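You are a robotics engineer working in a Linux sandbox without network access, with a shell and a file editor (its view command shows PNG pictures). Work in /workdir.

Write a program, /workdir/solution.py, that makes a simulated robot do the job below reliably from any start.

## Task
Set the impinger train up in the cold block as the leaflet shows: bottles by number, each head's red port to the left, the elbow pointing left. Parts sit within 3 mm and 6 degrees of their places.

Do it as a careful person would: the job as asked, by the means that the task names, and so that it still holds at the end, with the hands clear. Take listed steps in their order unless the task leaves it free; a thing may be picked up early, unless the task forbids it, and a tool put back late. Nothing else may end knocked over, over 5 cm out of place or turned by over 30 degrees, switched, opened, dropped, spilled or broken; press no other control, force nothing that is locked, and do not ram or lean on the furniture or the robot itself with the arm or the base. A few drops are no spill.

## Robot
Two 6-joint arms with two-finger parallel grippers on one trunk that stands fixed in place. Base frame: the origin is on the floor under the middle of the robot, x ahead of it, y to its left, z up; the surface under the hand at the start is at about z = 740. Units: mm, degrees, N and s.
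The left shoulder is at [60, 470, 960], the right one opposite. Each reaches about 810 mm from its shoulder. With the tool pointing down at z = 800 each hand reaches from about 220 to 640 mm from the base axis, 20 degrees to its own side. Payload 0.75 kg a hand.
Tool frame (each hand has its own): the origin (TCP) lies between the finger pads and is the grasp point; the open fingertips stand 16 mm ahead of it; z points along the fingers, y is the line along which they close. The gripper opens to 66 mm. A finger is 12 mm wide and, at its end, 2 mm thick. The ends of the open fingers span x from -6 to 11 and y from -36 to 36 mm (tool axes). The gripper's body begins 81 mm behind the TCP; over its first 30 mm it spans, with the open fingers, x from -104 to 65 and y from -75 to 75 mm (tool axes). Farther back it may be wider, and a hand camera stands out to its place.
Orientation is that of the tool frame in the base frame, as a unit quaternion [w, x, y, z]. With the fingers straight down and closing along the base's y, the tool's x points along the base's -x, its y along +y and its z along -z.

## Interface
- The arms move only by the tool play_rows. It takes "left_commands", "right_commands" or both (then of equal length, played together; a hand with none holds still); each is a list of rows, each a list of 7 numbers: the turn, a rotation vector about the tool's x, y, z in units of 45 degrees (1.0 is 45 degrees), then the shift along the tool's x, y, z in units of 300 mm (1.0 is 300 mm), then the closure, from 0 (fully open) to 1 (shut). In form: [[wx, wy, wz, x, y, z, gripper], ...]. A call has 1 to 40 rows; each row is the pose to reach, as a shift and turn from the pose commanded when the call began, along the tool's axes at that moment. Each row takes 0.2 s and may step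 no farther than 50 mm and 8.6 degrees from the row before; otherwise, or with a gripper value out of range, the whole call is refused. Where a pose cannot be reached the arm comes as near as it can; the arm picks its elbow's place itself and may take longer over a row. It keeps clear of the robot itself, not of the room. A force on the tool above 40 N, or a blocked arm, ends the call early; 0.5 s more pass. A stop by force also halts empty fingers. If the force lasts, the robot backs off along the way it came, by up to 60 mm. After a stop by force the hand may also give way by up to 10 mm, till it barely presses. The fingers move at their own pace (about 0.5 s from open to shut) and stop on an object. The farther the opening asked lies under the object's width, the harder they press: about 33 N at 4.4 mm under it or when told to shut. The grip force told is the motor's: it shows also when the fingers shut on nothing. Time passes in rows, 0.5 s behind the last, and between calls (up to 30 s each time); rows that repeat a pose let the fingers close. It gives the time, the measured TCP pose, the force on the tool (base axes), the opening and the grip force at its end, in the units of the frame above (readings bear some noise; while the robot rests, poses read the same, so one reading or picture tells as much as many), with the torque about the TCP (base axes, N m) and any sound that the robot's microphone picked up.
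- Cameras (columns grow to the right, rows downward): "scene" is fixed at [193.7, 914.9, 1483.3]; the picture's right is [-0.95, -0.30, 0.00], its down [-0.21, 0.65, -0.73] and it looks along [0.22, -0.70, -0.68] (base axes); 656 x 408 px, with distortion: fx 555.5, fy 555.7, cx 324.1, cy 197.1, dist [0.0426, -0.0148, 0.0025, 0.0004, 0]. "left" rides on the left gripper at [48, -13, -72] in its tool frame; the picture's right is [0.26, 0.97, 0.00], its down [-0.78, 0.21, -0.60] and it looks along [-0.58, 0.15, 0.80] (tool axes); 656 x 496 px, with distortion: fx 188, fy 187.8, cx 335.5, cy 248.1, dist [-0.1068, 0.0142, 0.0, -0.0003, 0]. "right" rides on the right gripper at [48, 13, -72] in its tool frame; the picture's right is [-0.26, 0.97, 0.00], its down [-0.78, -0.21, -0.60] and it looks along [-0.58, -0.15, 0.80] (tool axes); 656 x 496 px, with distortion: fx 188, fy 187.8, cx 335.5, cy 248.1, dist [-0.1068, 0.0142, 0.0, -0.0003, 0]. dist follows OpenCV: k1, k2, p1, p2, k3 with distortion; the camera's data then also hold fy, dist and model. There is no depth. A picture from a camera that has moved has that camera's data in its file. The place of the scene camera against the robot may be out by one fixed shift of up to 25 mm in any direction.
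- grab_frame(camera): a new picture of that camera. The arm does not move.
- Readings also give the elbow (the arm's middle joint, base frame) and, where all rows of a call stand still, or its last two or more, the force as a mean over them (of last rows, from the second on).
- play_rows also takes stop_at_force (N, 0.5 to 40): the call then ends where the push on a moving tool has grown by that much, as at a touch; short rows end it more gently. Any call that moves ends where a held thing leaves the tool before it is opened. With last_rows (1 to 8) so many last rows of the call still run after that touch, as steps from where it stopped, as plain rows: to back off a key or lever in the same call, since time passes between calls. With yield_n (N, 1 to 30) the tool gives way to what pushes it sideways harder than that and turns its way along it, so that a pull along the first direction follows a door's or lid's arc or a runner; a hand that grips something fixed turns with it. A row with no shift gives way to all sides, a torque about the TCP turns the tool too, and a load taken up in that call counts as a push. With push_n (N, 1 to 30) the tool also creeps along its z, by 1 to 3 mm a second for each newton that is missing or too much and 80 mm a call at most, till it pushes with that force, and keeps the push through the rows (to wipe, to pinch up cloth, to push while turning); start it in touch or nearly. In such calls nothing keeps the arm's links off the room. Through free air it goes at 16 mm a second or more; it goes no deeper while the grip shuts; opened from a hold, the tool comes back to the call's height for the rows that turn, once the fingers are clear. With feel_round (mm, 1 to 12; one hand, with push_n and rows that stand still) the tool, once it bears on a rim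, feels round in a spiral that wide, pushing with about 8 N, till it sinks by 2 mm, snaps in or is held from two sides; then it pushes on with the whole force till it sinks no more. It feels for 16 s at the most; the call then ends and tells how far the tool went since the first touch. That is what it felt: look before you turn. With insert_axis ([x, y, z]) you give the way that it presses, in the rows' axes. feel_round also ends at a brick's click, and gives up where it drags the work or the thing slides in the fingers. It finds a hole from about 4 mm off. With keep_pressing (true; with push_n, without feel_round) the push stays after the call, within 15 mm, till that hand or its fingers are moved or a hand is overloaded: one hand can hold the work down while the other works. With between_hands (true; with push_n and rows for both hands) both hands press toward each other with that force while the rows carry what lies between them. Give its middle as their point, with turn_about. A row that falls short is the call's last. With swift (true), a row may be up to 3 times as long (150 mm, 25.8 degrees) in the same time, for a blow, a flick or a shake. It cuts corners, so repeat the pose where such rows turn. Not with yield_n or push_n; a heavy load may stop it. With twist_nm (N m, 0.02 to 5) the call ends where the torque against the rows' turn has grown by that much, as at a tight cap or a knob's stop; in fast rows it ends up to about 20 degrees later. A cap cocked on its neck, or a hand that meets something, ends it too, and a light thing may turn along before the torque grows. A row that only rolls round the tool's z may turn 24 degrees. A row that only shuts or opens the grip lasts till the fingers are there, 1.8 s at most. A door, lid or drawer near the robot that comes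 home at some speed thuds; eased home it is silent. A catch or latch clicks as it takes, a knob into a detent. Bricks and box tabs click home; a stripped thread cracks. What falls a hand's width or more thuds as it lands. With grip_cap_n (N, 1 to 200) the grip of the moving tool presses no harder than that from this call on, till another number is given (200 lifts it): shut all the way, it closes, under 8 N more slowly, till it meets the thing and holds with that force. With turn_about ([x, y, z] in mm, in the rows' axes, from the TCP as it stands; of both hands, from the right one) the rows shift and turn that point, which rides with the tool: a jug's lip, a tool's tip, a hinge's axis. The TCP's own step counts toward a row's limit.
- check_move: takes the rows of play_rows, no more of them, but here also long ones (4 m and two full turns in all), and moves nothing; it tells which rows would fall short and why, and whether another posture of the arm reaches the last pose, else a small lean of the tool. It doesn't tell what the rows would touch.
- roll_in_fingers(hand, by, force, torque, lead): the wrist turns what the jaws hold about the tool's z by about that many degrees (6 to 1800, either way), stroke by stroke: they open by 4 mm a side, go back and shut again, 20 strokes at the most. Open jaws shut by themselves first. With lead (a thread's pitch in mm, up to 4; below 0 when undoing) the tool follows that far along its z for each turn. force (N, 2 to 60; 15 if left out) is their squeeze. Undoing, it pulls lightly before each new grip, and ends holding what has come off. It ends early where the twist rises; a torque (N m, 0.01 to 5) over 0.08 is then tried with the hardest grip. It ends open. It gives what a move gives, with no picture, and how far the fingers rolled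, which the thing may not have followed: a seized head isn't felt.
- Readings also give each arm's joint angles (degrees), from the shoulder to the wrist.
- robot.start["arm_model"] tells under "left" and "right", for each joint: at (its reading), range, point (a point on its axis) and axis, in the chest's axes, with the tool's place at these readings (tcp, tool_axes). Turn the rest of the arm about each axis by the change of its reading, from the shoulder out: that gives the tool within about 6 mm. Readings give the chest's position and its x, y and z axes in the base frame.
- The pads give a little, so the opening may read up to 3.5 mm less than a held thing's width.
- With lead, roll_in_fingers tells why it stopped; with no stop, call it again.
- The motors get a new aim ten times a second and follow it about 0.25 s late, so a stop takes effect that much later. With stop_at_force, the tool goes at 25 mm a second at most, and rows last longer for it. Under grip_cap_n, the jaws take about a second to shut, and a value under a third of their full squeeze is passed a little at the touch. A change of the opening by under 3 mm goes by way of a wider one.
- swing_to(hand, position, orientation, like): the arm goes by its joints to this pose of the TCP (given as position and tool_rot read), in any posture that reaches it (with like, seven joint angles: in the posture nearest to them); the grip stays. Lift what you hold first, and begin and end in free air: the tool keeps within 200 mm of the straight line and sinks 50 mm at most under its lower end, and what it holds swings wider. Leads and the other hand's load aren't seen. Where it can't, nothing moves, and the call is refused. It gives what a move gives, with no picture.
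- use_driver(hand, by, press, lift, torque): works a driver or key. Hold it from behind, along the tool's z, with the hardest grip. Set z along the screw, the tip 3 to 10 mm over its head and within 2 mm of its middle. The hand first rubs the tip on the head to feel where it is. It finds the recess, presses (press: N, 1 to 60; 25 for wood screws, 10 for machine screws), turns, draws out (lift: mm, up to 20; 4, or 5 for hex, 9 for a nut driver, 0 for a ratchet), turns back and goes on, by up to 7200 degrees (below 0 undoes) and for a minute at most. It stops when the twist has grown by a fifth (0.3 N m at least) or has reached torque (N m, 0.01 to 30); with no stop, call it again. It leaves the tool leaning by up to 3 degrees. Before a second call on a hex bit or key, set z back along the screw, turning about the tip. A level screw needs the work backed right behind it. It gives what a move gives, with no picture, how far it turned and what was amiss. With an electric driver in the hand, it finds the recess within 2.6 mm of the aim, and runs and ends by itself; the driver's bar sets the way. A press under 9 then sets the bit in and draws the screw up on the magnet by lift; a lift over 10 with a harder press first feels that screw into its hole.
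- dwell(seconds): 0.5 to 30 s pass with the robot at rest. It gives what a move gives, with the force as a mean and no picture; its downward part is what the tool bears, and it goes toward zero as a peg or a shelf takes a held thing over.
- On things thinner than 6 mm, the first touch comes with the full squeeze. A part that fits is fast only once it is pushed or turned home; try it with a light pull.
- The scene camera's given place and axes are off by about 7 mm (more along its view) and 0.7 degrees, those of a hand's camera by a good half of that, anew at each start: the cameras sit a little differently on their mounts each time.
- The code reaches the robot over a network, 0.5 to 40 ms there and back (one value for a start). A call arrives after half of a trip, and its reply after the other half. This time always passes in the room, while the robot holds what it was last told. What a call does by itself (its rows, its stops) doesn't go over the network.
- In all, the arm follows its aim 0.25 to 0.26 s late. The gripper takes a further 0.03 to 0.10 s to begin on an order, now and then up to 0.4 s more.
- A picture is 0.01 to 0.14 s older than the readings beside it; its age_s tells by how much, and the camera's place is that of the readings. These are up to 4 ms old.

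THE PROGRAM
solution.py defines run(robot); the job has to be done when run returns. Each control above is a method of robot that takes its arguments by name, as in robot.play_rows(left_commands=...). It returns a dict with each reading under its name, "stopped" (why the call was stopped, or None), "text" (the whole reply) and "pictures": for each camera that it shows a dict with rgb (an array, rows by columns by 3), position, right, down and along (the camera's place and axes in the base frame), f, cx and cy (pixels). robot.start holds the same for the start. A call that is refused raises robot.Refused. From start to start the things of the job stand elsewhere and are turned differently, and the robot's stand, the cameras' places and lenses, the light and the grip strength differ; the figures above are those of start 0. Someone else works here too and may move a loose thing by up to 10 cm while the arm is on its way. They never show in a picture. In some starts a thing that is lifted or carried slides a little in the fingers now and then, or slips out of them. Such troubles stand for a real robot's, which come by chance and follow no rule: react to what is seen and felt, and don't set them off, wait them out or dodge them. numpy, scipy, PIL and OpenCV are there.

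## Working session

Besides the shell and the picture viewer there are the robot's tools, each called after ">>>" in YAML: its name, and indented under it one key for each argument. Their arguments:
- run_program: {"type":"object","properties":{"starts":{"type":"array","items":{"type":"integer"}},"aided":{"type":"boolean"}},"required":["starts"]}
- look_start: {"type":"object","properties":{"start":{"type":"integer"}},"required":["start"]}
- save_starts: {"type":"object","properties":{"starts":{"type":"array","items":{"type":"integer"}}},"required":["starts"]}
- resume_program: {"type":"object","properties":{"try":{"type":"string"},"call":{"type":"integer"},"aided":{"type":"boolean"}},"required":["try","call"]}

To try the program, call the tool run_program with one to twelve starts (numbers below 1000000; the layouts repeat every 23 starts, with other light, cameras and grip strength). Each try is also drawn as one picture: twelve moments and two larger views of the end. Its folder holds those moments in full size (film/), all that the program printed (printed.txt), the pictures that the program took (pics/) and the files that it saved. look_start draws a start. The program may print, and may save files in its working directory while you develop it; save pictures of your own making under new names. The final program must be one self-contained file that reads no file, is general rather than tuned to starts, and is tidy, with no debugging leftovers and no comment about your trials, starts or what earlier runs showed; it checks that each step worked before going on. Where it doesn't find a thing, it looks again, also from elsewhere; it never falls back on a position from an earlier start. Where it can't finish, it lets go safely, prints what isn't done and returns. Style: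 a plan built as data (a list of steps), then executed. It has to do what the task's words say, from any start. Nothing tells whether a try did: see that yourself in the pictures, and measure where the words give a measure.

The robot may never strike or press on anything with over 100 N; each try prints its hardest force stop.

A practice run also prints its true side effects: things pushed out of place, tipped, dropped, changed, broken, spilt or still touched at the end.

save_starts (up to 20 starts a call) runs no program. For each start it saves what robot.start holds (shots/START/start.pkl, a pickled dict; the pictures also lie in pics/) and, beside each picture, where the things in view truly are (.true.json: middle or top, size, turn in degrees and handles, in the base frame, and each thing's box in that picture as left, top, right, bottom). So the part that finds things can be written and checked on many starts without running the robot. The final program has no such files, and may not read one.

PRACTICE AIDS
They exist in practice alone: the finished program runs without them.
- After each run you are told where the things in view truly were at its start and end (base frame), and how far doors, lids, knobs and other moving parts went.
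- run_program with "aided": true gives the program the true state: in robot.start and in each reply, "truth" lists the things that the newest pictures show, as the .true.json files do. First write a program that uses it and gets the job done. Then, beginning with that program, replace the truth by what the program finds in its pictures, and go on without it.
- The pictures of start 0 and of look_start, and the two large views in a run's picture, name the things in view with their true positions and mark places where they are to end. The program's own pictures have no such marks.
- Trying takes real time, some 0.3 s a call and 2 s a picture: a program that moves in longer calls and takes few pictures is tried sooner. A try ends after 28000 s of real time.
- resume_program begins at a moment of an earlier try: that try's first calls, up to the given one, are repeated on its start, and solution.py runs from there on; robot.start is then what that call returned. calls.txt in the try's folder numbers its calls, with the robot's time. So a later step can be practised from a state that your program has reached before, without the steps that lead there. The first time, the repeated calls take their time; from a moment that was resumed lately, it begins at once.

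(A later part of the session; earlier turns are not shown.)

```bash
cd /workdir && cat src/s4_models.py src/s5_belief.py && cat dd.sh && ls runs | tail -14
```

```text
# ---------------------------------------------------------------- the parts and the hands

X, Y, Z = np.eye(3)
WELLS = [((i - 1.5) * 70, -22.0) for i in range(4)]
SLOTS = [(-70.0, 34.0), (70.0, 34.0)]
BLOCK_FLOOR, BLOCK_TOP = 10.0, 47.0
BOTTLE_HEIGHT, CAP_HEIGHT, PORT_X, STEM_LENGTH = 100.0, 14.0, 12.0, 82.0
RACK_TOP, BAND = 93.0, (59.8, 81.8)
WEBS = (-74.0, 0.0, 74.0)      # the xs midway between the rack's holes
HOVER = 6.0
UPRIGHT, ON_SIDE = np.eye(4), spin(0, 90)
LOW = (6, 13, 21, 30, 40, 50, 62)


@dataclass(eq=False)
class Hold:
    """A spot to pinch: a round one across its axis from any side, a flat one along its axis."""
    point: tuple
    axis: np.ndarray
    width: float
    depth: float = 6.0         # tool z at which the point comes to lie
    round: bool = True
    flaw: float = 0.0          # how much worse it is than the best spot for setting the part in
    risk: float = 0.0          # and for merely carrying it


@dataclass(eq=False)
class Kind:
    name: str
    shape: Shape
    keys: tuple                # the colours by which it is sought
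    heights: tuple             # at which they are sought above the table
    count: int = 1
    rests: tuple = (UPRIGHT,)
    holds: tuple = ()
    turns: tuple = (0,)        # turns about z that leave it the same
    way_in: tuple = ()         # stations (x, z) above its seat; it engages HOVER below the last
    releases: tuple = ((0, 0),)    # heights above its seat, and leans, from which it may be left to slide home
    sockets: tuple = (0,)      # the x of those by which it sits on ports


def bottle(name, colour):
    shape = Shape([upright(0, BOTTLE_HEIGHT, 21.17, GLASS), upright(*BAND, 21.2, colour)])
    holds = [Hold((0, 0, z), Z, 42, 3, flaw=flaw) for z, flaw in ((86, 0), (68, 0.3), (42, 9))]
    return Kind(name, shape, (colour,), (25, 40, 55, 65, 75), 1, (UPRIGHT, ON_SIDE), holds, range(0, 360, 15), [(0, 62), (0, 43)])


def bevelled(half, bevel):
    boxes = [box(*[(-h, h) for h in np.array(half) - bevel * (1 - axis)], GREY)[0] for axis in (X, Y, Z)]
    return np.vstack(boxes) + half[2] * Z


def socket(x, colour):
    return upright(0, 18.8, 7.7, colour, x)


BLOCK = Kind("cold block", Shape(
    [rod((*well, 5), (*well, BLOCK_TOP), 24.8, WHITE, "tube") for well in WELLS],
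    [box((-150, 150), (-60, 60), (3.8, 9.3), BLUE), box((-150, 150), (-60, 13.5), (3.8, 44.7), BLUE),
     box((-145, 145), (-60.8, -59), (9, 42), PLAIN)]
    + [box((x - 55.5, x + 55.5), (y - 15.4, y + 15.4), (5, 45.4), BLUE) for x, y in SLOTS], 4.0), (BLUE,), (40,))
RACK = Kind("rack", Shape(hulls=[
    box((-148, 148), (-30, 30), (RACK_TOP - 1, RACK_TOP - 0.5), PALE),
    box((-148, 148), (-30, 30), (RACK_TOP - 5, RACK_TOP - 1), GREY), box((-148, 148), (-30, 30), (0, 6), PLAIN)]
    + [box((143 * s, 148 * s), (-30, 30), (0, RACK_TOP - 1), GREY) for s in (-1, 1)], spacing=5.0),
    (), (RACK_TOP,))
PEGS = [(x, y) for x in (-70, 0, 70) for y in (-23, 23)] + [(140 * s, y * s) for s in (-1, 1) for y in (0, 20)]
BOARD = Kind("peg board", Shape(
    [upright(8, 21, 4, PLAIN, *peg) for peg in PEGS],
    [box((-165, 165), (-45, 45), (7.5, 8), PALE), box((-165, 165), (-45, 45), (0, 7.5), GREY)], 5.0), (), (8,))
BOTTLES = [bottle(f"bottle {i + 1}", colour) for i, colour in enumerate((RED, YELLOW, GREEN, PURPLE))]
ICE_PACK = Kind(
    "ice pack", Shape(hulls=[(bevelled((50, 9.9, 37.5), 1.7), CYAN)], spacing=3.0), (CYAN,), (12, 38, 50), 2,
    (UPRIGHT, ON_SIDE, spin(1, 90)),
    [Hold((x, 0, z), Y, 20, 2, False, abs(x) / 40 + 9 * (z < 50)) for x in (-34, -17, 0, 17, 34) for z in (35, 58)]
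    + [Hold((x, 0, 63), Y, 20, 8, False, 2) for x in (-40, 40)],
    (0, 180), [(0, 62), (0, 41.5)], ((0, 0), (23, 0), (23, 7), (23, -7)))
PACK_OVER = shift(z=ICE_PACK.shape.high[2]) @ spin(0, 180)
HEAD = Kind(
    "head", Shape([upright(0, CAP_HEIGHT, 21.8, WHITE), upright(-10.2, 0, 17.3, WHITE),
                   upright(-STEM_LENGTH + 1, -10, 2.9, WHITE, -9.2)]
                  + [upright(CAP_HEIGHT, CAP_HEIGHT + height, radius, colour, x) for height, radius in ((11, 4.05), (12, 3.1))
                     for x, colour in ((-PORT_X, RED), (PORT_X, BLUE))], spacing=1.5),
    (RED, BLUE), LOW + (RACK_TOP + 20, 130), 4,
    (UPRIGHT, *(spin(1, 82) @ spin(2, np.arange(0, 360, 30))), *(spin(1, 135) @ spin(2, np.arange(0, 360, 45)))),
    [Hold((0, 0, 10), Z, 44, 10), Hold((0, 0, 22), X, 32.2, 10, False, 3.5)]
    + [Hold((x, 0, 23), Z, 8.2, 10.5, flaw=3.5, risk=0.5) for x in (-PORT_X, PORT_X)]
    + [Hold((-9.2, 0, z), Z, 6, 9, flaw=9, risk=risk) for z, risk in ((-26, 1), (-45, 1), (-60, 2), (-72, 3))]
    + [Hold((0, y, 2), Z, 24, 11, False, 99, 4) for y in (-12, 12)],
    way_in=[(5, 100), (5, 86), (2, 34), (0, 16)])
BRIDGE = Kind(
    "bridge", Shape([socket(x, YELLOW) for x in (-23, 23)] + pipe(
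        [(23, 0, 18.8)] + arc(12.1, 30.7, 10.9, 0, 90) + arc(-12.1, 30.7, 10.9, 90, 180) + [(-23, 0, 18.8)],
        5.75, YELLOW), spacing=1.5), (YELLOW,), LOW, 3, (UPRIGHT, ON_SIDE),
    [Hold((0, 0, 41.6), X, 11.5)] + [Hold((x, 0, 41.6), Y, 11.5, 8, False, 0.5) for x in (-9, 9)]
    + [Hold((x, 0, 36), Y, 11.5, 8, False, 2) for x in (-21, 21)]
    + [Hold((x, 0, 11), Z, 15.3, 9, flaw=2.5) for x in (-23, 23)],
    (0, 180), [(0, 36), (0, 18)], sockets=(-23, 23))
ELBOW = Kind(
    "elbow", Shape([socket(0, RED), rod((-5.5, 0, 31.8), (-11.7, 0, 31.8), 5.25, RED),
                    rod((-6.4, 0, 31.8), (-26.4, 0, 31.8), 3.35, RED)]
                   + pipe([(0, 0, 18.8)] + arc(-6.4, 25.4, 6.4, 0, 90), 5.25, RED), spacing=1.5),
    (RED,), LOW, 1, (UPRIGHT, ON_SIDE, spin(0, -90)),
    [Hold((0, 0, 12), Z, 15.3, 9), Hold((-2.5, 0, 30), Y, 10.5, 9, False, 0.2),
     Hold((-20, 0, 31.8), X, 6.7, 9, flaw=3)],
    way_in=[(0, 36), (0, 18)])
DRYER = Kind(
    "drying tube", Shape([upright(0, 22.1, 8, BLUE), upright(22.1, 61.8, 10.9, ORANGE),
                          upright(61.8, 66.5, 11.3, BLUE), upright(66.5, 79.2, 3.45, BLUE)], spacing=1.5),
    (ORANGE,), LOW, 1, (UPRIGHT, ON_SIDE),
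    [Hold((0, 0, 33), Z, 22, 6), Hold((0, 0, 54), Z, 22, 6, flaw=0.2), Hold((0, 0, 11), Z, 16, 9, flaw=1),
     Hold((0, 0, 63), Z, 22.5, 9, flaw=0.5), Hold((0, 0, 75), Z, 6.9, 10, flaw=3, risk=6)],
    range(0, 360, 15), [(0, 36), (0, 18)])
PARTS = BOTTLES + [ICE_PACK, DRYER, ELBOW, BRIDGE, HEAD]

OPENING, EMPTY = 66.0, 2.5      # the widest opening, and that under which the fingers hold nothing
PAD_X = 3.0


def wedge(sections, side, opening, colour):
    """A piece of one finger from cross-sections (z, xs, ys), with y counted from the pad."""
    return np.array([(x, side * (y + opening / 2), z) for z, xs, ys in sections for x in xs for y in ys]), colour


@functools.lru_cache(maxsize=8)
def finger_looks(opening):
    """The fingers as their own camera sees them."""
    tip = (13.9, (-0.9, 9.0), (-0.4, 1.1)), (-16, (-10.5, 15.1), (2.1, 14.5))
    shank = (-12, (-10, 15), (1.3, 14)), (-40, (-19, 21), (3, 30)), (-66, (-24, 26), (3, 34))
    return Shape(hulls=[wedge(piece, side, opening, colour) for side in (-1, 1)
                        for piece, colour in ((tip, BLACK), (shank, PLAIN))], spacing=1.5)


@functools.lru_cache(maxsize=None)
def finger_bulk(opening):
    """The room that the fingers take up at a whole number of mm of opening."""
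    finger = (15.5, (-2.5, 8.5), (0, 2)), (-48, (-23, 25), (0, 28)), (-78, (-24, 26), (0, 28))
    return Shape(hulls=[wedge(finger, side, opening, PLAIN) for side in (-1, 1)])


# The gripper's rail, camera, motor and wrist, a little larger than they are.
PALM = {hand: Shape(hulls=[box(*extent, PLAIN) for extent in (
    ((-26, 26), (-79, 79), (-104, -75)), ((20, 69), (-13 * side - 17, -13 * side + 17), (-98, -66)),
    ((-127, -20), (-34, 34), (-135, -80)), ((-49, 30), (-39, 39), (-235, -100)))]) for hand, side in SIDE.items()}
FOREARM = Shape([upright(-30, 300, 42, PLAIN)])


# ---------------------------------------------------------------- what is known, and how well

CAMERA_MOUNT = {"left": pose_of([48.33, -12.79, -72.33, -31.2, -23.98, 72.39]),
                "right": pose_of([48.33, 12.79, -72.33, -25.72, -33.39, 100.82])}
JOINT_PLAY = np.array([0.06, 0.12, 0.12, 0.2, 0.2, 0.2])


def variances(mm, degrees):
    """Covariance of a twist from its standard deviations, each one number or three."""
    return np.diag(np.r_[np.broadcast_to(mm, 3), np.broadcast_to(degrees, 3)] ** 2.0)


class Thing:
    """A rigid thing; its pose is in the base frame or, while a hand holds it, in that tool's."""

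    def __init__(self, kind, pose):
        self.kind, self.pose, self.holder, self.slots = kind, pose, None, None
        self.doubts = 0            # pictures in a row that failed to show it


class Belief:
    """A Kalman filter over both arms' joint errors, their cameras' mounts and all things' poses."""
    OFFSET, PLAY, MOUNT, BASE, ARM_SIZE = np.arange(6), np.arange(6, 12), np.arange(12, 18), np.arange(18, 21), 21
    ARM_PRIOR = np.r_[np.full(6, 1.8), JOINT_PLAY, 3, 3, 5, np.full(3, 0.35), np.full(3, 1.2)] ** 2

    def __init__(self):
        self.errors = {hand: np.zeros(self.ARM_SIZE) for hand in HANDS}
        self.first = {hand: i * self.ARM_SIZE for i, hand in enumerate(HANDS)}
        self.reading = {hand: None for hand in HANDS}
        self.things = []
        self.cov = np.diag(np.tile(self.ARM_PRIOR, 2))

    # ---- arms

    def arm_moved(self, hand, reading):
        """Takes new joint readings; the joints' play is forgotten as they turn."""
        if self.reading[hand] is not None:
            keep = np.exp(-np.abs(reading - self.reading[hand]) / 30)
            slots = self.first[hand] + self.PLAY
            self.errors[hand][self.PLAY] *= keep
            self.cov[slots] *= keep[:, None]
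            self.cov[:, slots] *= keep
            self.cov[slots, slots] += JOINT_PLAY ** 2 * (1 - keep ** 2)
        self.reading[hand] = reading

    def _joint_error(self, hand):
        return self.errors[hand][self.OFFSET] + self.errors[hand][self.PLAY]

    def tool(self, hand, q=None):
        """The tool's true pose, now or at other readings."""
        joints = (self.reading[hand] if q is None else q) + self._joint_error(hand)
        return shift(*self.errors[hand][self.BASE]) @ tool_pose(hand, joints)

    def posture(self, hand, pose):
        """The readings at which the tool truly has a pose."""
        return posture(hand, shift(*-self.errors[hand][self.BASE]) @ pose) - self._joint_error(hand)

    def forearm(self, hand, q=None):
        return link_frames(hand, (self.reading[hand] if q is None else q) + self._joint_error(hand))[2]

    def jacobian(self, hand, point):
        return jacobian(hand, self.reading[hand] + self._joint_error(hand), point)

    def mount(self, hand):
        return CAMERA_MOUNT[hand] @ pose_of(self.errors[hand][self.MOUNT])

    def camera(self, hand):
        return self.tool(hand) @ self.mount(hand)

    def _tool_slope(self, hand):
        """The tool's twist about the base's origin per unit of every unknown."""
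        slope, first = np.zeros((6, len(self.cov))), self.first[hand]
        slope[:, first + self.OFFSET] = slope[:, first + self.PLAY] = self.jacobian(hand, np.zeros(3))
        slope[:3, first + self.BASE] = np.eye(3)
        return slope

    def _camera_slope(self, hand):
        slope = self._tool_slope(hand)
        slope[:, self.first[hand] + self.MOUNT] = adjoint(self.camera(hand))
        return slope

    # ---- things

    def place(self, thing):
        return self.tool(thing.holder) @ thing.pose if thing.holder else thing.pose

    def slope(self, thing, camera=None):
        """The thing's twist in its own axes, against the base or a camera, per unit of every unknown."""
        outer = self._tool_slope(thing.holder) if thing.holder else np.zeros((6, len(self.cov)))
        if camera:
            outer -= self._camera_slope(camera)
        slope = adjoint(inverse(self.place(thing))) @ outer
        if thing.slots is not None:
            slope[:, thing.slots] += np.eye(6)
        return slope

    def spread(self, thing, camera=None):
        slope = self.slope(thing, camera)
        return slope @ self.cov @ slope.T

    def add(self, thing, spread):
        thing.slots = len(self.cov) + np.arange(6)
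        self.cov = np.pad(self.cov, (0, 6))
        self.things.append(thing)
        self.loosen(thing, spread)

    def remove(self, thing):
        self.cov = np.delete(np.delete(self.cov, thing.slots, 0), thing.slots, 1)
        self.things.remove(thing)
        for other in self.things:
            other.slots = other.slots - 6 * (other.slots[0] > thing.slots[0])
        thing.slots = None

    def loosen(self, thing, spread):
        self.cov[np.ix_(thing.slots, thing.slots)] += spread

    def hand_to(self, thing, holder):
        """The thing goes into a hand, or out of it, at the place where it is."""
        place, slope = self.place(thing), self.slope(thing)
        if holder:
            slope -= adjoint(inverse(place)) @ self._tool_slope(holder)
        change = np.eye(len(self.cov))
        change[thing.slots] = slope
        self.cov = change @ self.cov @ change.T
        thing.holder, thing.pose = holder, inverse(self.tool(holder)) @ place if holder else place

    # ---- learning

    def learn(self, slope, information, evidence):
        """Takes in a measurement of slope @ unknowns, given in information form."""
        cross = self.cov @ slope.T
        damping = np.linalg.inv(np.eye(len(slope)) + information @ slope @ cross)
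        change = cross @ damping @ evidence
        self.cov -= cross @ damping @ information @ cross.T
        self.cov = (self.cov + self.cov.T) / 2
        for hand in HANDS:
            self.errors[hand] += change[self.first[hand]:][:self.ARM_SIZE]
        for thing in self.things:
            thing.pose = thing.pose @ pose_of(change[thing.slots])

    def see(self, thing, hand, fit, floor):
        """Takes in a fit from that hand's camera, trusting it no better than floor."""
        evidence = fit.information @ twist_of(inverse(self.place(thing)) @ fit.pose) + fit.pull
        soften = np.linalg.inv(np.eye(6) + fit.information @ floor)
        self.learn(self.slope(thing, hand), soften @ fit.information, soften @ evidence)
#!/bin/bash
# dd.sh FOLDER lo hi : diary lines between call numbers
awk -v lo=$2 -v hi=$3 '{split($0,a,"#"); n=a[2]+0; if (n>=lo && n<=hi) print}' runs/$1/diary.txt | cut -c1-${4:-170}
031_start50
031_start58
032_start46
032_start47
032_start48
032_start49
032_start51
032_start53
032_start56
032_start57
032_start60
032_start63
032_start64
032_start73
```

```bash
cd /workdir && cat runs/032_start49/printed.txt | cut -c1-200 | head -80
```

```text
ice pack into slot 1: the ice pack doesn't sit in the fingers as it did
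ice pack into slot 2: the ice pack doesn't sit right
ice pack into slot 2: the left arm stopped: stopped in row 5 (left hand): the force on the tool passed its limit at 44 N (the readings are from after the stop); the commanded pose is now the measured 
ice pack into slot 2: the ice pack has moved
head onto bottle 4: the head doesn't sit in the fingers as it did
head onto bottle 4: the head has escaped the fingers
head onto bottle 4: the head has escaped the fingers
head onto bottle 4: the head has escaped the fingers
head onto bottle 4: the head has escaped the fingers
head onto bottle 4: the head has moved
head onto bottle 4: the head has escaped the fingers
head onto bottle 4: the head has escaped the fingers
END gave up on this: head onto bottle 4
['head onto bottle 4', 'bridge from head 1 to head 2', 'bridge from head 2 to head 3', 'bridge from head 3 to head 4', 'elbow onto head 1', 'drying tube onto head 4']
t 1261.0 cpu 138
```

```bash
cd /workdir && grep -n "doesn't sit right\|44 N\|ice pack has moved" runs/032_start49/diary.txt | cut -c1-220; head -120 runs/032_start49/diary.txt | cut -c1-190 | tail -85
```

```text
75: 377.9 #161 TROUBLE in do the ice pack doesn't sit right
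81: 394.3 #170 TROUBLE in line the left arm stopped: stopped in row 5 (left hand): the force on the tool passed its limit at 44 N (the readings are from after the stop); the commanded pose is now the measured one
82: 394.3 #170 TROUBLE in do the left arm stopped: stopped in row 5 (left hand): the force on the tool passed its limit at 44 N (the readings are from after the stop); the commanded pose is now the measured one
87: 402.6 #174 TROUBLE in do the ice pack has moved
 295.5 #114 ===== ice pack into slot 1 cpu 66
 295.5 #114 route 2.3 left h5 o34
 305.9 #117   look *icek:0.88/52(0.8,0.2) colk:1.00/134(0.3,0.1)
 309.1 #119   trim 1 [-0.6 -4.   3.9] -> [ 0.1 -0.7  2.4] 0.3 deg across 0.6
 309.1 #120   look *icek:0.69/52(0.1,0.1) colk:0.98/130(0.3,0.1) head:NO0.18/27(0.0,0.0)
 309.1 #120   push_home pitch 34 q [ 34.  43.  71.  32.  53. -76.]
 313.3 #122   trim 2 [ 1.5 -1.8  2.5] -> [ 0.2 -0.7  1.8] 0.3 deg across 0.5
 314.9 #123     sink [  0.8   0.2 -29.   -0.   -0.6   0.1] F [-0.3, -1.0, 1.3] 
 317.0 #124     line [ 0.5  0.1 -0.4 -0.1 -0.3  0.1] F [-1.0, 1.2, 6.2] 
 319.0 #126     press 0 [ 0.7  0.1 -0.4 -0.1 -0.3  0.1] F [-0.4, 0.9, -1.0] 
 319.0 #127   look *icek:0.75/32(0.1,0.1) colk:0.97/116(0.2,0.0)
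 322.6 #129     line [  1.8 -35.8 -53.9  -0.6   0.    0.8] F [4.4, -4.1, -1.6] 
 322.6 #130   look colk:1.00/171(0.3,0.1) icek:0.82/57(0.4,0.4)
 322.6 #130   SEAT [ 0.1  0.5 -0.1] 0.4 deg
 322.6 #130 ===== ice pack into slot 2 cpu 68
 322.6 #130 route 4.6 left h11 o40 [655. 331. 742.] tilt 1 pitch 11 skew 9 [ 0.  0. 55.]
 331.6 #133   look colk:1.00/57(1.0,0.3) icek:1.00/82(0.8,0.1)
 333.1 #134   trim 0 [-0.4  1.   1.4] -> [-0.4  1.   1.4] 0.1 deg across 1.3
 333.1 #135   look colk:1.00/41(0.4,0.1) icek:1.00/79(0.2,0.1)
 336.4 #137   trim 1 [-1.6  1.3  0.2] -> [-0.9  0.1  0. ] 0.6 deg across 0.9
 338.8 #138   shut 20 20.6
 340.6 #140   look *icek:1.00/47(4.8,3.3) colk:0.98/48(0.2,0.0)
 340.6 #140 route 2.2 left h11 o34
 344.6 #142   look *icek:0.85/48(1.9,1.8) colk:1.00/128(1.4,0.2)
 345.8 #143   trim 0 [-0.  -0.4  2.2] -> [-0.  -0.4  2.2] 0.4 deg across 0.7
 345.8 #144   look *icek:0.84/49(1.4,1.3) colk:1.00/115(0.2,0.1)
 345.8 #144   push_home pitch 1 q [ 29.  33.  80.  -6.  68. 118.]
 351.8 #147   trim 3 [ 1.8 -2.7  2.9] -> [ 0.4 -0.1 -0.7] 1.1 deg across 0.6
 353.3 #148     sink [  1.4  -1.8 -29.4  -1.6  -0.6   0. ] F [-3.4, 2.1, 1.3] 
 355.4 #149     line [-0.  -5.2  1.1 -0.3 -0.3 -0.4] F [-3.0, 3.0, 5.7] 
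 357.4 #151     press 0 [ 0.2 -5.1  1.4 -0.2 -0.4 -0.4] F [1.7, -1.1, -0.6] 
 357.4 #152   look *icek:0.72/92(8.7,22.9) colk:0.86/91(0.2,0.1)
 361.0 #154     line [ -0.5  -3.4 -66.6   0.2   0.1  -0.2] F [0.9, 0.1, -2.7] 
 361.0 #155   look colk:0.91/172(0.3,0.1) icek:?0.51/65(0.0,0.0)
 361.0 #155   SEAT [ -3.8 -18.5  -4.9] 22.4 deg
 361.0 #155 confirm ice pack
 365.7 #157   look colk:1.00/375(0.2,0.1) icek:0.70/53(6.9,11.0)
 370.1 #159   look colk:0.83/147(1.0,0.1) icek:0.84/85(17.1,10.6)
 377.9 #161   look colk:0.73/220(0.4,0.1) rack:NO0.35/102(0.0,0.0) icek:0.77/70(12.4,21.4)
 377.9 #161 TROUBLE in do the ice pack doesn't sit right
 377.9 #161 ===== ice pack into slot 2 cpu 72
 377.9 #161 route 1.3 left h5 o34 [503. 188. 759.] tilt 24 pitch 24 skew 0 [ 0.  0. 62.]
 382.8 #163   look colk:0.89/280(0.3,0.1) icek:NO0.25/40(0.0,0.0)
 392.5 #168   trim 4 [ -3.6  -9.3 -12.4] -> [ -4.6  -9.  -12.9] 1.1 deg across 10.2
 392.5 #169   look colk:0.91/253(0.4,0.1) icek:NO0.17/42(0.0,0.0) icek:NO0.29/56(0.0,0.0)
 394.3 #170 TROUBLE in line the left arm stopped: stopped in row 5 (left hand): the force on the tool passed its limit at 44 N (the readings are from after the stop); the commanded pose is n
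 394.3 #170 TROUBLE in do the left arm stopped: stopped in row 5 (left hand): the force on the tool passed its limit at 44 N (the readings are from after the stop); the commanded pose is now
 394.3 #170 swing left
 396.4 #172 ===== ice pack into slot 2 cpu 73
 396.4 #172 route 1.4 left h5 o34 [503. 188. 759.] tilt 24 pitch 9 skew 0 [ 0.  0. 62.]
 402.6 #174   look colk:0.80/167(0.4,0.1) icek:0.84/81(13.1,1.8)
 402.6 #174 TROUBLE in do the ice pack has moved
 403.8 #175 ===== ice pack into slot 2 cpu 74
 403.8 #175 route 1.0 left h5 o34 [494. 186. 767.] tilt 23 pitch 23 skew 0 [ 0.  0. 55.]
 410.1 #177   look colk:0.99/297(0.2,0.0) icek:0.90/78(5.0,2.4)
 413.7 #179   trim 1 [-0.9 -0.9  0.4] -> [ 0.6 -0.9  0.2] 0.6 deg across 1.1
 413.7 #180   look colk:0.98/245(0.1,0.0) icek:0.95/65(1.2,1.0)
 417.2 #182   trim 1 [-2.3 -0.6 -0.9] -> [-1.2  0.1 -1.5] 0.2 deg across 0.8
 419.1 #183   shut 20 19.7
 420.8 #185   look *icek:0.84/69(2.4,3.4) colk:1.00/176(0.1,0.0)
 420.8 #185 route 0.3 left h5 o34
 424.5 #187   look *icek:0.92/64(0.1,0.2) colk:1.00/152(0.2,0.0)
 425.8 #188   trim 0 [-0.6 -1.   2.5] -> [-0.6 -1.   2.5] 0.3 deg across 1.4
 425.8 #189   look *icek:0.85/65(0.1,0.1) colk:1.00/156(0.1,0.0)
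 425.8 #189   push_home pitch 3 q [ 32.  40.  69.  -3.  75. -60.]
 428.0 #190   trim 1 [ 1.3 -2.4  2.6] -> [ 1.  -0.9  3. ] 0.1 deg across 0.4
 429.5 #191     sink [ -0.9  -1.  -32.2  -0.2  -0.3  -0. ] F [-2.3, 1.5, 4.6] 
 431.6 #192     line [-2.2 -0.2  0.4  0.1  0.2  0. ] F [2.2, -0.1, 7.8] 
 433.6 #194     press 0 [-2.2  0.1  0.3  0.2  0.1  0. ] F [0.8, -1.2, -1.4] 
 433.6 #195   look *icek:0.66/67(0.1,0.0) colk:1.00/161(0.2,0.0)
 437.2 #197     line [ -5.9   2.4 -65.6   0.2   0.5   0.3] F [0.5, -0.6, -1.9] 
 437.2 #198   look colk:1.00/234(0.2,0.0) icek:0.99/82(2.0,2.3)
 437.2 #198   SEAT [-0.8 -2.1  0.4] 2.6 deg
 437.2 #198 ===== bottle 1 into well 1 cpu 76
 437.2 #198 route 0.8 left h0 o56 [324. 392. 741.] tilt 0 pitch 30 skew 0 [ 0.  0. 55.]
 441.9 #201   look colk:0.95/82(1.6,0.2) bot1:0.73/230(1.0,0.2)
 443.9 #202   trim 0 [-1.1 -0.8 -1.7] -> [-1.1 -0.8 -1.7] 0.6 deg across 0.8
 443.9 #203   look colk:0.98/55(1.0,0.1) bot1:?0.62/234(0.0,0.0)
 447.3 #205   trim 1 [-2.3 -0.7 -1.7] -> [-1.8 -0.7 -1.5] 0.4 deg across 1.3
 449.6 #206   shut 42 40.6
 451.3 #208   look *bot1:?0.60/229(0.0,0.0) colk:0.98/91(0.6,0.0)
 451.3 #208 route 0.2 left h0 o56
 456.7 #210   look *bot1:0.69/213(1.2,0.5) colk:0.98/103(0.6,0.1)
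 462.2 #213   trim 2 [ 2.9 -0.3  4.3] -> [ 0.8 -0.8  2.5] 0.2 deg across 0.5
 462.2 #214   look *bot1:0.70/221(0.4,0.7) colk:0.97/99(0.4,0.1) head:NO0.31/60(0.0,0.0)
```

```bash
cd /workdir && cat src/dev_job.py src/dev_rec.py lk.py
```

```text
class Spy:
    """wraps methods to keep a diary"""
    def __init__(self, robot, job):
        self.robot, self.job, self.looks, self.f = robot, job, [], open('diary.txt', 'w', buffering=1)
        self.states = []
        B, A, E, P = job.belief, job.arms, job.eyes, job.planner
        for obj, names in ((job, 'do survey search pick_up hand_over set_in sink_in sweep slide straighten lose recover put_down inspect confirm accept hemmed_in take'), (A, 'trim press shut line swing sink feel relax'), (P, 'route path'), (E, 'look track locate shoot find_all')):
            for n in names.split():
                if hasattr(obj, n): setattr(obj, n, self.wrap(n, getattr(obj, n)))
    def say(self, *a): print('%6.1f #%d' % (self.robot.last['t'], len(self.robot.log) - 1), *a, file=self.f)
    def wrap(self, name, fn):
        pre, post = getattr(self, 'pre_' + name, None), getattr(self, 'post_' + name, None)
        def call(*a, **k):
            if pre: pre(*a, **k)
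            try: r = fn(*a, **k)
            except Trouble as e:
                if name in ('route', 'path', 'line', 'press', 'trim', 'shut', 'do', 'put_down', 'recover'): self.say('TROUBLE in', name, e)
                raise
            except Exception:
                if name in ('do', 'recover', 'inspect', 'survey', 'search'): import traceback; print(traceback.format_exc()[-700:])
                raise
            if post: post(r, *a, **k)
            return r
        return call
    def pre_do(self, step): self.home = None; self.say('=====', step.title, 'cpu %.0f' % time.process_time())
    def pre_search(self, kinds, *a, **k): self.say('search', [k.name for k in kinds if self.job.eyes.lacking(k)])
    def post_find_all(self, r, *a): self.say('lacking', [k.name for k in PARTS + [RACK, BOARD] if self.job.eyes.lacking(k)])
    def pre_lose(self, t): self.say('LOSE', t.kind.name)
    def pre_swing(self, h, q): self.say('swing', h)
    def pre_confirm(self, t, *a): self.say('confirm', t.kind.name)
    def pre_put_down(self):
        if self.job.held: self.say('put_down')
    def pre_sweep(self, leg): self.say('SWEEP', leg.hand, leg.thing.pose[:3, 3].round(), 'to', (leg.thing.pose @ leg.reach @ leg.sweep[-1] @ inverse(leg.reach))[:3, 2:].round(1).T.tolist())
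    def pre_slide(self, leg): self.say('SLIDE', leg.hand, leg.thing.pose[:3, 3].round(), leg.reach[:3, 3].round(), leg.sweep[-1][:3, 3].round())
    def post_slide(self, r, leg): self.say('SLID', leg.thing.pose[:3, 3].round(1), '%.1f' % twist_in(leg.thing.pose, UPRIGHT))
    def post_hemmed_in(self, r, t):
        if r: self.say('hemmed in', t.kind.name, t.pose[:3, 3].round())
    def pre_route(self, things, seat, held=None):
        if self.job.planner.gone: return
        J, B = self.job, self.job.belief; ix = lambda t: B.things.index(t) if t in B.things else None
        self.states.append(dict(i=len(self.robot.log) - 1, things=[(t.kind.name, t.pose, t.holder) for t in B.things], errors=copy.deepcopy(B.errors), reading=dict(B.reading), width=dict(J.arms.width), steps=[ix(s.thing) for s in J.plan], args=([ix(t) for t in things], seat), held=held and (held.hand, held.grasp.pose, held.grasp.hold.point)))
    def post_route(self, r, *a):
        cost, legs = r
        if self.job.planner.gone: return
        if not legs: return self.say('route NONE')
        d = lambda l: '%s h%d o%.0f' % (l.hand, ([tuple(h.point) == tuple(l.grasp.hold.point) for h in l.thing.kind.holds] + [True]).index(True), l.grasp.opening)
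        P = self.job.belief.place(legs[0].thing); l = legs[0]
        self.say('route %.1f' % cost, ' > '.join(map(d, legs)), *(() if l.thing.holder else (P[:3, 3].round(), 'tilt %.0f pitch %.0f skew %.0f' % (angle_between(P[:3, 2], Z), angle_between((P @ l.reach)[:3, 2], -Z), angle_between(l.reach[:3, 1], l.grasp.pose[:3, 1])), l.way_out is not None and l.way_out[-1].round())))
    def pre_trim(self, hand, pose, focus, *a): self.n0, self.m0 = len(self.robot.log), self.job.arms.miss(hand, pose, focus)
    def post_trim(self, r, hand, pose, focus, *a):
        m = self.job.arms.miss(hand, pose, focus); self.say('  trim', len(self.robot.log) - self.n0, self.m0[:3].round(1), '->', m[:3].round(1), '%.1f deg' % norm(m[3:]), 'across %.1f' % r)
    def post_shut(self, r, hand, w): self.say('  shut', w, self.job.arms.width[hand])
    def pre_straighten(self, t, turn): self.say('STRAIGHTEN', t.kind.name, '%.1f' % turn)
    def pre_inspect(self): self.say('===== inspect')
    def post_inspect(self, r):
        self.home = None; J = self.job; self.say('INSPECTED', ' '.join('%.1f/%.1f' % (norm(g[:3, 3]), np.degrees(np.arctan2(g[1, 0], g[0, 0]))) for g in [inverse(seat_of(s, J.block)) @ s.thing.pose for s in J.plan if s.thing]))
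    def pre_sink_in(self, hand, thing, home, *a): self.home = hand, home, thing.pose[:3, 3]; self.say('  push_home pitch %.0f q' % angle_between(home[:3, 2], -Z), self.job.belief.reading[hand].round())
    def contact(self, what):
        if getattr(self, 'home', None): self.say('   ', what, self.job.arms.miss(*self.home).round(1), 'F', self.robot.last[self.home[0] + '_contact_force'], [l for l in self.robot.last['text'].split('\n') if 'sound' in l or 'click' in l] or '')
    def post_line(self, *a, **k): self.contact('line')
    def post_press(self, r, hand, force, *a): self.contact('press %g' % force)
    def post_sink(self, *a): self.contact('sink')
    def post_swing(self, *a): self.contact('swing')
    def post_feel(self, *a):
        self.contact('feel'); self.say('      ', [l for l in self.robot.last['text'].split('\n') if not l.startswith(('left', 'right', 'chest', 't:'))])
    def post_shoot(self, view, hand):
        self.view, self.fits = view, []
    def pre_track(self, view, thing, *a): self.before = inverse(view.pose) @ self.job.belief.place(thing)
    def post_locate(self, r, *a): self.last_fit = r
    def post_track(self, r, view, thing, *a):
        f = self.last_fit
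        if f is not None and view is self.view:
            a, b = self.before, inverse(view.pose) @ self.job.belief.place(thing); m = thing.kind.shape.middle
            self.fits.append((thing, r, f.support, f.expected, norm(moved(a, m) - moved(b, m)), difference(thing.kind, a, b)[1]))
    def post_look(self, r, hand, watched=()):
        B = self.job.belief
        self.say('  look', ' '.join('%s%s:%s%.2f/%d(%.1f,%.1f)' % ('*' * bool(t.holder), t.kind.name[:3] + t.kind.name[-1], {True: '', False: 'NO', None: '?'}[v], s, n, d, a) for t, v, s, n, d, a in self.fits if t.holder or t in watched or t.kind is BLOCK or v is False))
        self.looks.append((len(self.robot.log) - 1, hand, self.view.pose, self.view.grey, [(t.kind.name, B.place(t)) for t in B.things], B.tool(hand)))
    def post_set_in(self, r, step):
        self.home = None
        if step.thing:
            g = twist_of(inverse(seat_of(step, self.job.block)) @ step.thing.pose)
            self.say('  SEAT', g[:3].round(1), '%.1f deg' % difference(step.kind, step.thing.pose, seat_of(step, self.job.block))[1])
    def save(self): pickle.dump(self.looks, open('looks.pkl', 'wb')); pickle.dump(self.states, open('states.pkl', 'wb'))


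def run(robot):
    robot = Recorder(robot)
    job = Job(robot, build_plan()); spy = Spy(robot, job)
    job.ATTEMPTS = 8
    try:
        try: job.run()
        except Trouble as e: print('END', e)
        job.leave(); print([s.title for s in job.undone()] or 'DONE')
    except DevEnd as e: print('END', e)
    finally: robot.save(); spy.save(); print('t', robot.last['t'], 'cpu %.0f' % time.process_time())


# ======================= development only
import pickle, time, os
np.set_printoptions(suppress=True, precision=2, linewidth=170)


class DevEnd(BaseException): pass


class Recorder:
    def __init__(self, robot):
        self._r, self.start, self.Refused, self.log, self.last, self.truth = robot, robot.start, robot.Refused, [], dict(robot.start), {}
        if len(robot.start.get('pictures') or ()) < 3:
            self.start = dict(robot.dwell(seconds=1)); self.start['pictures'] = {h: robot.grab_frame(camera=h)['pictures'][h] for h in HANDS}
            self.last = dict(self.start)
        self.keep('start', {}, self.start)

    def keep(self, name, k, r):
        s = {a: b for a, b in r.items() if a != 'pictures'}
        s['pictures'] = {c: {a: b for a, b in p.items() if a != 'rgb'} for c, p in (r.get('pictures') or {}).items()}
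        self.last.update(s); self.log.append((name, k, s))

    def __getattr__(self, name):
        def call(**k):
            if self.last['t'] > 3200: raise DevEnd('dev time limit')
            try: r = getattr(self._r, name)(**k)
            except self.Refused as e:
                self.log.append((name, k, {'refused': str(e)})); raise
            self.keep(name, k, r); return r
        return call

    def save(self): pickle.dump(self.log, open('log.pkl', 'wb'))
from dv import *
KINDS={k.name:k for k in PARTS+[BLOCK,RACK,BOARD]}
class Run:
    def __init__(s,folder):
        s.R=Replay('runs/'+folder); s.looks={l[0]:l for l in pickle.load(open('runs/'+folder+'/looks.pkl','rb'))}
    def view(s,i):
        _,hand,pose,grey,things,tool=s.looks[i]; v=View(s.R.reply(i)['pictures'][hand],pose); v.grey=grey; v.hand=hand
        j=max(k for k in range(i+1) if hand+'_width' in s.R.log[k][2]); v.opening=s.R.log[j][2][hand+'_width']
        v.robot_parts=[(finger_looks(v.opening),tool)]; v.tool=tool
        return v,[(KINDS[n],p) for n,p in things]
    def near(s,i,name=None):
        v,th=s.view(i); c=[t for t in th if name is None or t[0].name.startswith(name)]
        t=min(c,key=lambda t:norm(moved(t[1],t[0].shape.middle)-v.tool[:3,3])); return v,t,[(k.shape,p) for k,p in th if p is not t[1]]
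def marked(v,shape,pose,others):
    o=Outline(v,shape,pose,others); found,_,trust,hidden=o.measure(pose,1.5); met=(trust>.15)&(abs(found)<1); P=moved(pose,o.points)
    return [(P[met&~hidden],(0,255,0)),(P[~met&~hidden],(255,0,255)),(P[hidden],(0,255,255))]
def show(items,half=45,S=330,n=4,plain=True):
    ims=[]
    for folder,i,name,c in items:
        v,(k,p),others=Run(folder).near(i,name); c=moved(p,np.array(c if c is not None else k.shape.middle,float))
        if plain: ims.append(crop(v,c,half,S))
        ims.append(crop(v,c,half,S,marked(v,k.shape,p,others)))
    sheet(ims,n)
class NoRobot:
    Refused=Exception
    def __init__(s): s.start=pickle.load(open('/workdir/shots/0/start.pkl','rb'))
def job_of(things,st=None):
    J=Job(NoRobot(),build_plan()); B=J.belief
    for n,p,*h in things:
        t=Thing(KINDS[n],p); t.holder=h[0] if h else None; B.add(t,variances(1,1))
    J.block=J.eyes.of_kind(BLOCK)[0]
    for h in HANDS: B.reading[h]=posture(h,own_side(h,*PARKED))
    if st:
        B.errors,B.reading,J.arms.width=st['errors'],st['reading'],st['width']
        for s,i in zip(J.plan,st['steps']): s.thing=None if i is None else B.things[i]
        if st['held']:
            h,p,pt=st['held']; t=[t for t in B.things if t.holder==h][0]; J.held=Leg(t,h,Grasp(p,[o for o in t.kind.holds if o.point==pt][0]))
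    return J
def state(folder,i=-1):
    S=pickle.load(open('runs/%s/states.pkl'%folder,'rb')); st=S[-1] if i<0 else [s for s in S if s['i']==i][0]
    J=job_of(st['things'],st); return J,([J.belief.things[k] for k in st['args'][0]],st['args'][1],J.held)
COL={GREY:(150,150,150),BLACK:(0,0,0),WHITE:(255,255,255),PALE:(200,200,200),PLAIN:(120,120,120),RED:(0,0,255),ORANGE:(0,140,255),YELLOW:(0,220,255),GREEN:(0,200,0),CYAN:(255,220,80),BLUE:(255,60,0),PURPLE:(200,0,160)}
def top(bodies,c,half,S=400,side=False):
    im=np.full((S,S,3),60,np.uint8); P=np.vstack([moved(p,s.skin(3.0)[0]) for s,p in bodies]); C=np.concatenate([s.skin(3.0)[2] for s,p in bodies])
    for i in np.argsort(P[:,2]):
        u,v=S/2-(P[i,1]-c[1])*S/2/half,S/2-(P[i,0]-c[0])*S/2/half
        if 0<=u<S and 0<=v<S: cv2.circle(im,(int(u),int(v)),1,COL.get(C[i],(230,200,200)),-1)
    return im
def scene(s):
    import c4
    B,A,E,V=c4.load(s); return job_of([(t.kind.name,t.pose) for t in B.things])
```

```bash
cd /workdir && grep -n "===== head onto bottle 4" runs/032_start49/diary.txt | head -1; awk '/===== head onto bottle 4/{f=1} f' runs/032_start49/diary.txt | cut -c1-170 | head -75
```

```text
296:1038.2 #512 ===== head onto bottle 4 cpu 122
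1038.2 #512 ===== head onto bottle 4 cpu 122
1038.2 #512 route 12.2 right h4 o13 > left h0 o58 [671. -91. 760.] tilt 78 pitch 47 skew 0 [ 0.  0. 97.]
1051.3 #516   look colk:0.98/61(1.3,0.1) head:0.78/153(0.2,0.3)
1053.3 #517   trim 0 [1.6 0.1 2. ] -> [1.6 0.1 2. ] 0.2 deg across 1.1
1053.3 #518   look colk:0.85/34(0.8,0.0) head:?0.47/117(0.0,0.0)
1054.9 #519   trim 0 [1.6 0.8 1.9] -> [1.6 0.8 1.9] 0.2 deg across 1.2
1057.5 #520   shut 6 5.6
1060.0 #522   look *head:NO0.29/70(0.0,0.0) colk:1.00/60(0.7,0.1)
1060.0 #522 TROUBLE in do the head doesn't sit in the fingers as it did
1062.3 #523   shut 0 5.6
1065.2 #524 confirm head
1069.8 #526   look colk:0.98/190(0.8,0.1) rack:NO0.28/173(0.0,0.0) *head:NO0.12/80(0.0,0.0)
1073.9 #528   look colk:?1.00/7(0.0,0.0) *head:NO0.05/126(0.0,0.0)
1084.8 #531   look colk:0.98/64(0.6,0.1) *head:NO0.16/124(0.0,0.0)
1096.8 #534   look colk:0.96/251(0.2,0.1) *head:NO0.23/29(0.0,0.0)
1096.8 #534 put_down
1116.2 #540   trim 3 [-13.1  -2.6 -19.2] -> [-15.9  -5.  -16.8] 2.1 deg across 9.9
1119.6 #543   look head:?0.49/185(0.0,0.0)
1119.6 #543 ===== head onto bottle 4 cpu 127
1119.6 #543 confirm head
1125.1 #545   look head:NO0.24/199(0.0,0.0)
1127.4 #547   look head:0.71/97(19.3,79.9)
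1127.4 #547 route 5.8 right h5 o20 > left h0 o58 [ 437. -553.  751.] tilt 161 pitch 26 skew 0 [ 0.  0. 55.]
1133.5 #549   look head:NO0.30/193(0.0,0.0)
1135.6 #550   trim 0 [-1.   1.2 -1.9] -> [-1.   1.2 -1.9] 0.2 deg across 1.0
1135.6 #551   look head:NO0.21/180(0.0,0.0)
1139.1 #553   trim 1 [-2.3  1.3 -2.2] -> [-0.8  1.  -1. ] 0.1 deg across 0.9
1141.0 #554   shut 6 0.2
1142.3 #555 TROUBLE in do the head has escaped the fingers
1144.5 #556 ===== head onto bottle 4 cpu 129
1144.5 #556 confirm head
1147.3 #558   look head:0.80/87(11.1,23.2)
1147.3 #558 route 6.1 right h4 o20 > left h0 o58 [ 441. -547.  756.] tilt 173 pitch 23 skew 0 [ 0.  0. 55.]
1153.4 #560   look head:NO0.35/199(0.0,0.0)
1155.4 #561   trim 0 [-0.7  1.1 -0.5] -> [-0.7  1.1 -0.5] 0.5 deg across 1.2
1155.4 #562   look head:0.75/161(3.9,10.5)
1157.0 #563   trim 0 [-1.6  0.4 -1.3] -> [-1.6  0.4 -1.3] 0.5 deg across 1.1
1164.3 #564   shut 6 0.0
1165.6 #565 TROUBLE in do the head has escaped the fingers
1167.6 #566 ===== head onto bottle 4 cpu 131
1167.6 #566 confirm head
1173.1 #568   look head:0.85/88(4.1,8.1)
1173.1 #568 route 6.1 right h4 o20 > left h0 o58 [ 442. -549.  757.] tilt 169 pitch 20 skew 0 [ 0.  0. 55.]
1178.6 #570   look head:?0.59/194(0.0,0.0)
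1180.5 #571   trim 0 [-1.   0.2 -0.1] -> [-1.   0.2 -0.1] 0.7 deg across 1.0
1180.5 #572   look head:?0.44/185(0.0,0.0)
1182.1 #573   trim 0 [-1.1  1.2 -0.9] -> [-1.1  1.2 -0.9] 0.5 deg across 1.3
1184.2 #574   shut 6 0.2
1185.8 #575 TROUBLE in do the head has escaped the fingers
1187.7 #576 ===== head onto bottle 4 cpu 132
1187.7 #576 confirm head
1192.6 #578   look head:0.90/87(8.6,4.3)
1192.6 #578 route 6.1 right h5 o20 > left h0 o58 [ 450. -550.  759.] tilt 169 pitch 20 skew 0 [ 0.  0. 55.]
1197.0 #580   look head:?0.41/190(0.0,0.0)
1199.0 #581   trim 0 [0.  0.4 0.1] -> [0.  0.4 0.1] 0.2 deg across 0.5
1199.0 #582   look head:NO0.34/194(0.0,0.0)
1200.6 #583   trim 0 [-1.   0.3 -0.1] -> [-1.   0.3 -0.1] 0.4 deg across 1.0
1202.5 #584   shut 6 0.1
1203.8 #585 TROUBLE in do the head has escaped the fingers
1205.7 #586 ===== head onto bottle 4 cpu 134
1205.7 #586 confirm head
1209.7 #588   look head:0.91/88(1.8,4.2)
1209.7 #588 route 6.1 right h4 o20 > left h0 o58 [ 451. -551.  760.] tilt 169 pitch 27 skew 0 [ 0.  0. 55.]
1216.1 #590   look head:?0.41/199(0.0,0.0)
1217.9 #591   trim 0 [-1.   0.2  0.9] -> [-1.   0.2  0.9] 0.3 deg across 1.3
1217.9 #592   look head:0.76/194(2.5,42.7)
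1217.9 #592 TROUBLE in do the head has moved
1219.7 #593 ===== head onto bottle 4 cpu 135
1219.7 #593 route 6.1 right h4 o20 > left h0 o58 [ 450. -550.  759.] tilt 173 pitch 23 skew 0 [ 0.  0. 55.]
1224.8 #595   look head:NO0.37/192(0.0,0.0)
1230.6 #598   trim 2 [2.1 0.5 0.3] -> [-0.2  0.5 -0.5] 0.3 deg across 0.4
1230.6 #599   look head:NO0.29/194(0.0,0.0)
1234.2 #601   trim 1 [-1.9  1.2 -1.1] -> [-0.7  0.8 -1.2] 0.6 deg across 0.7
1236.6 #602   shut 6 0.0
1237.9 #603 TROUBLE in do the head has escaped the fingers
```

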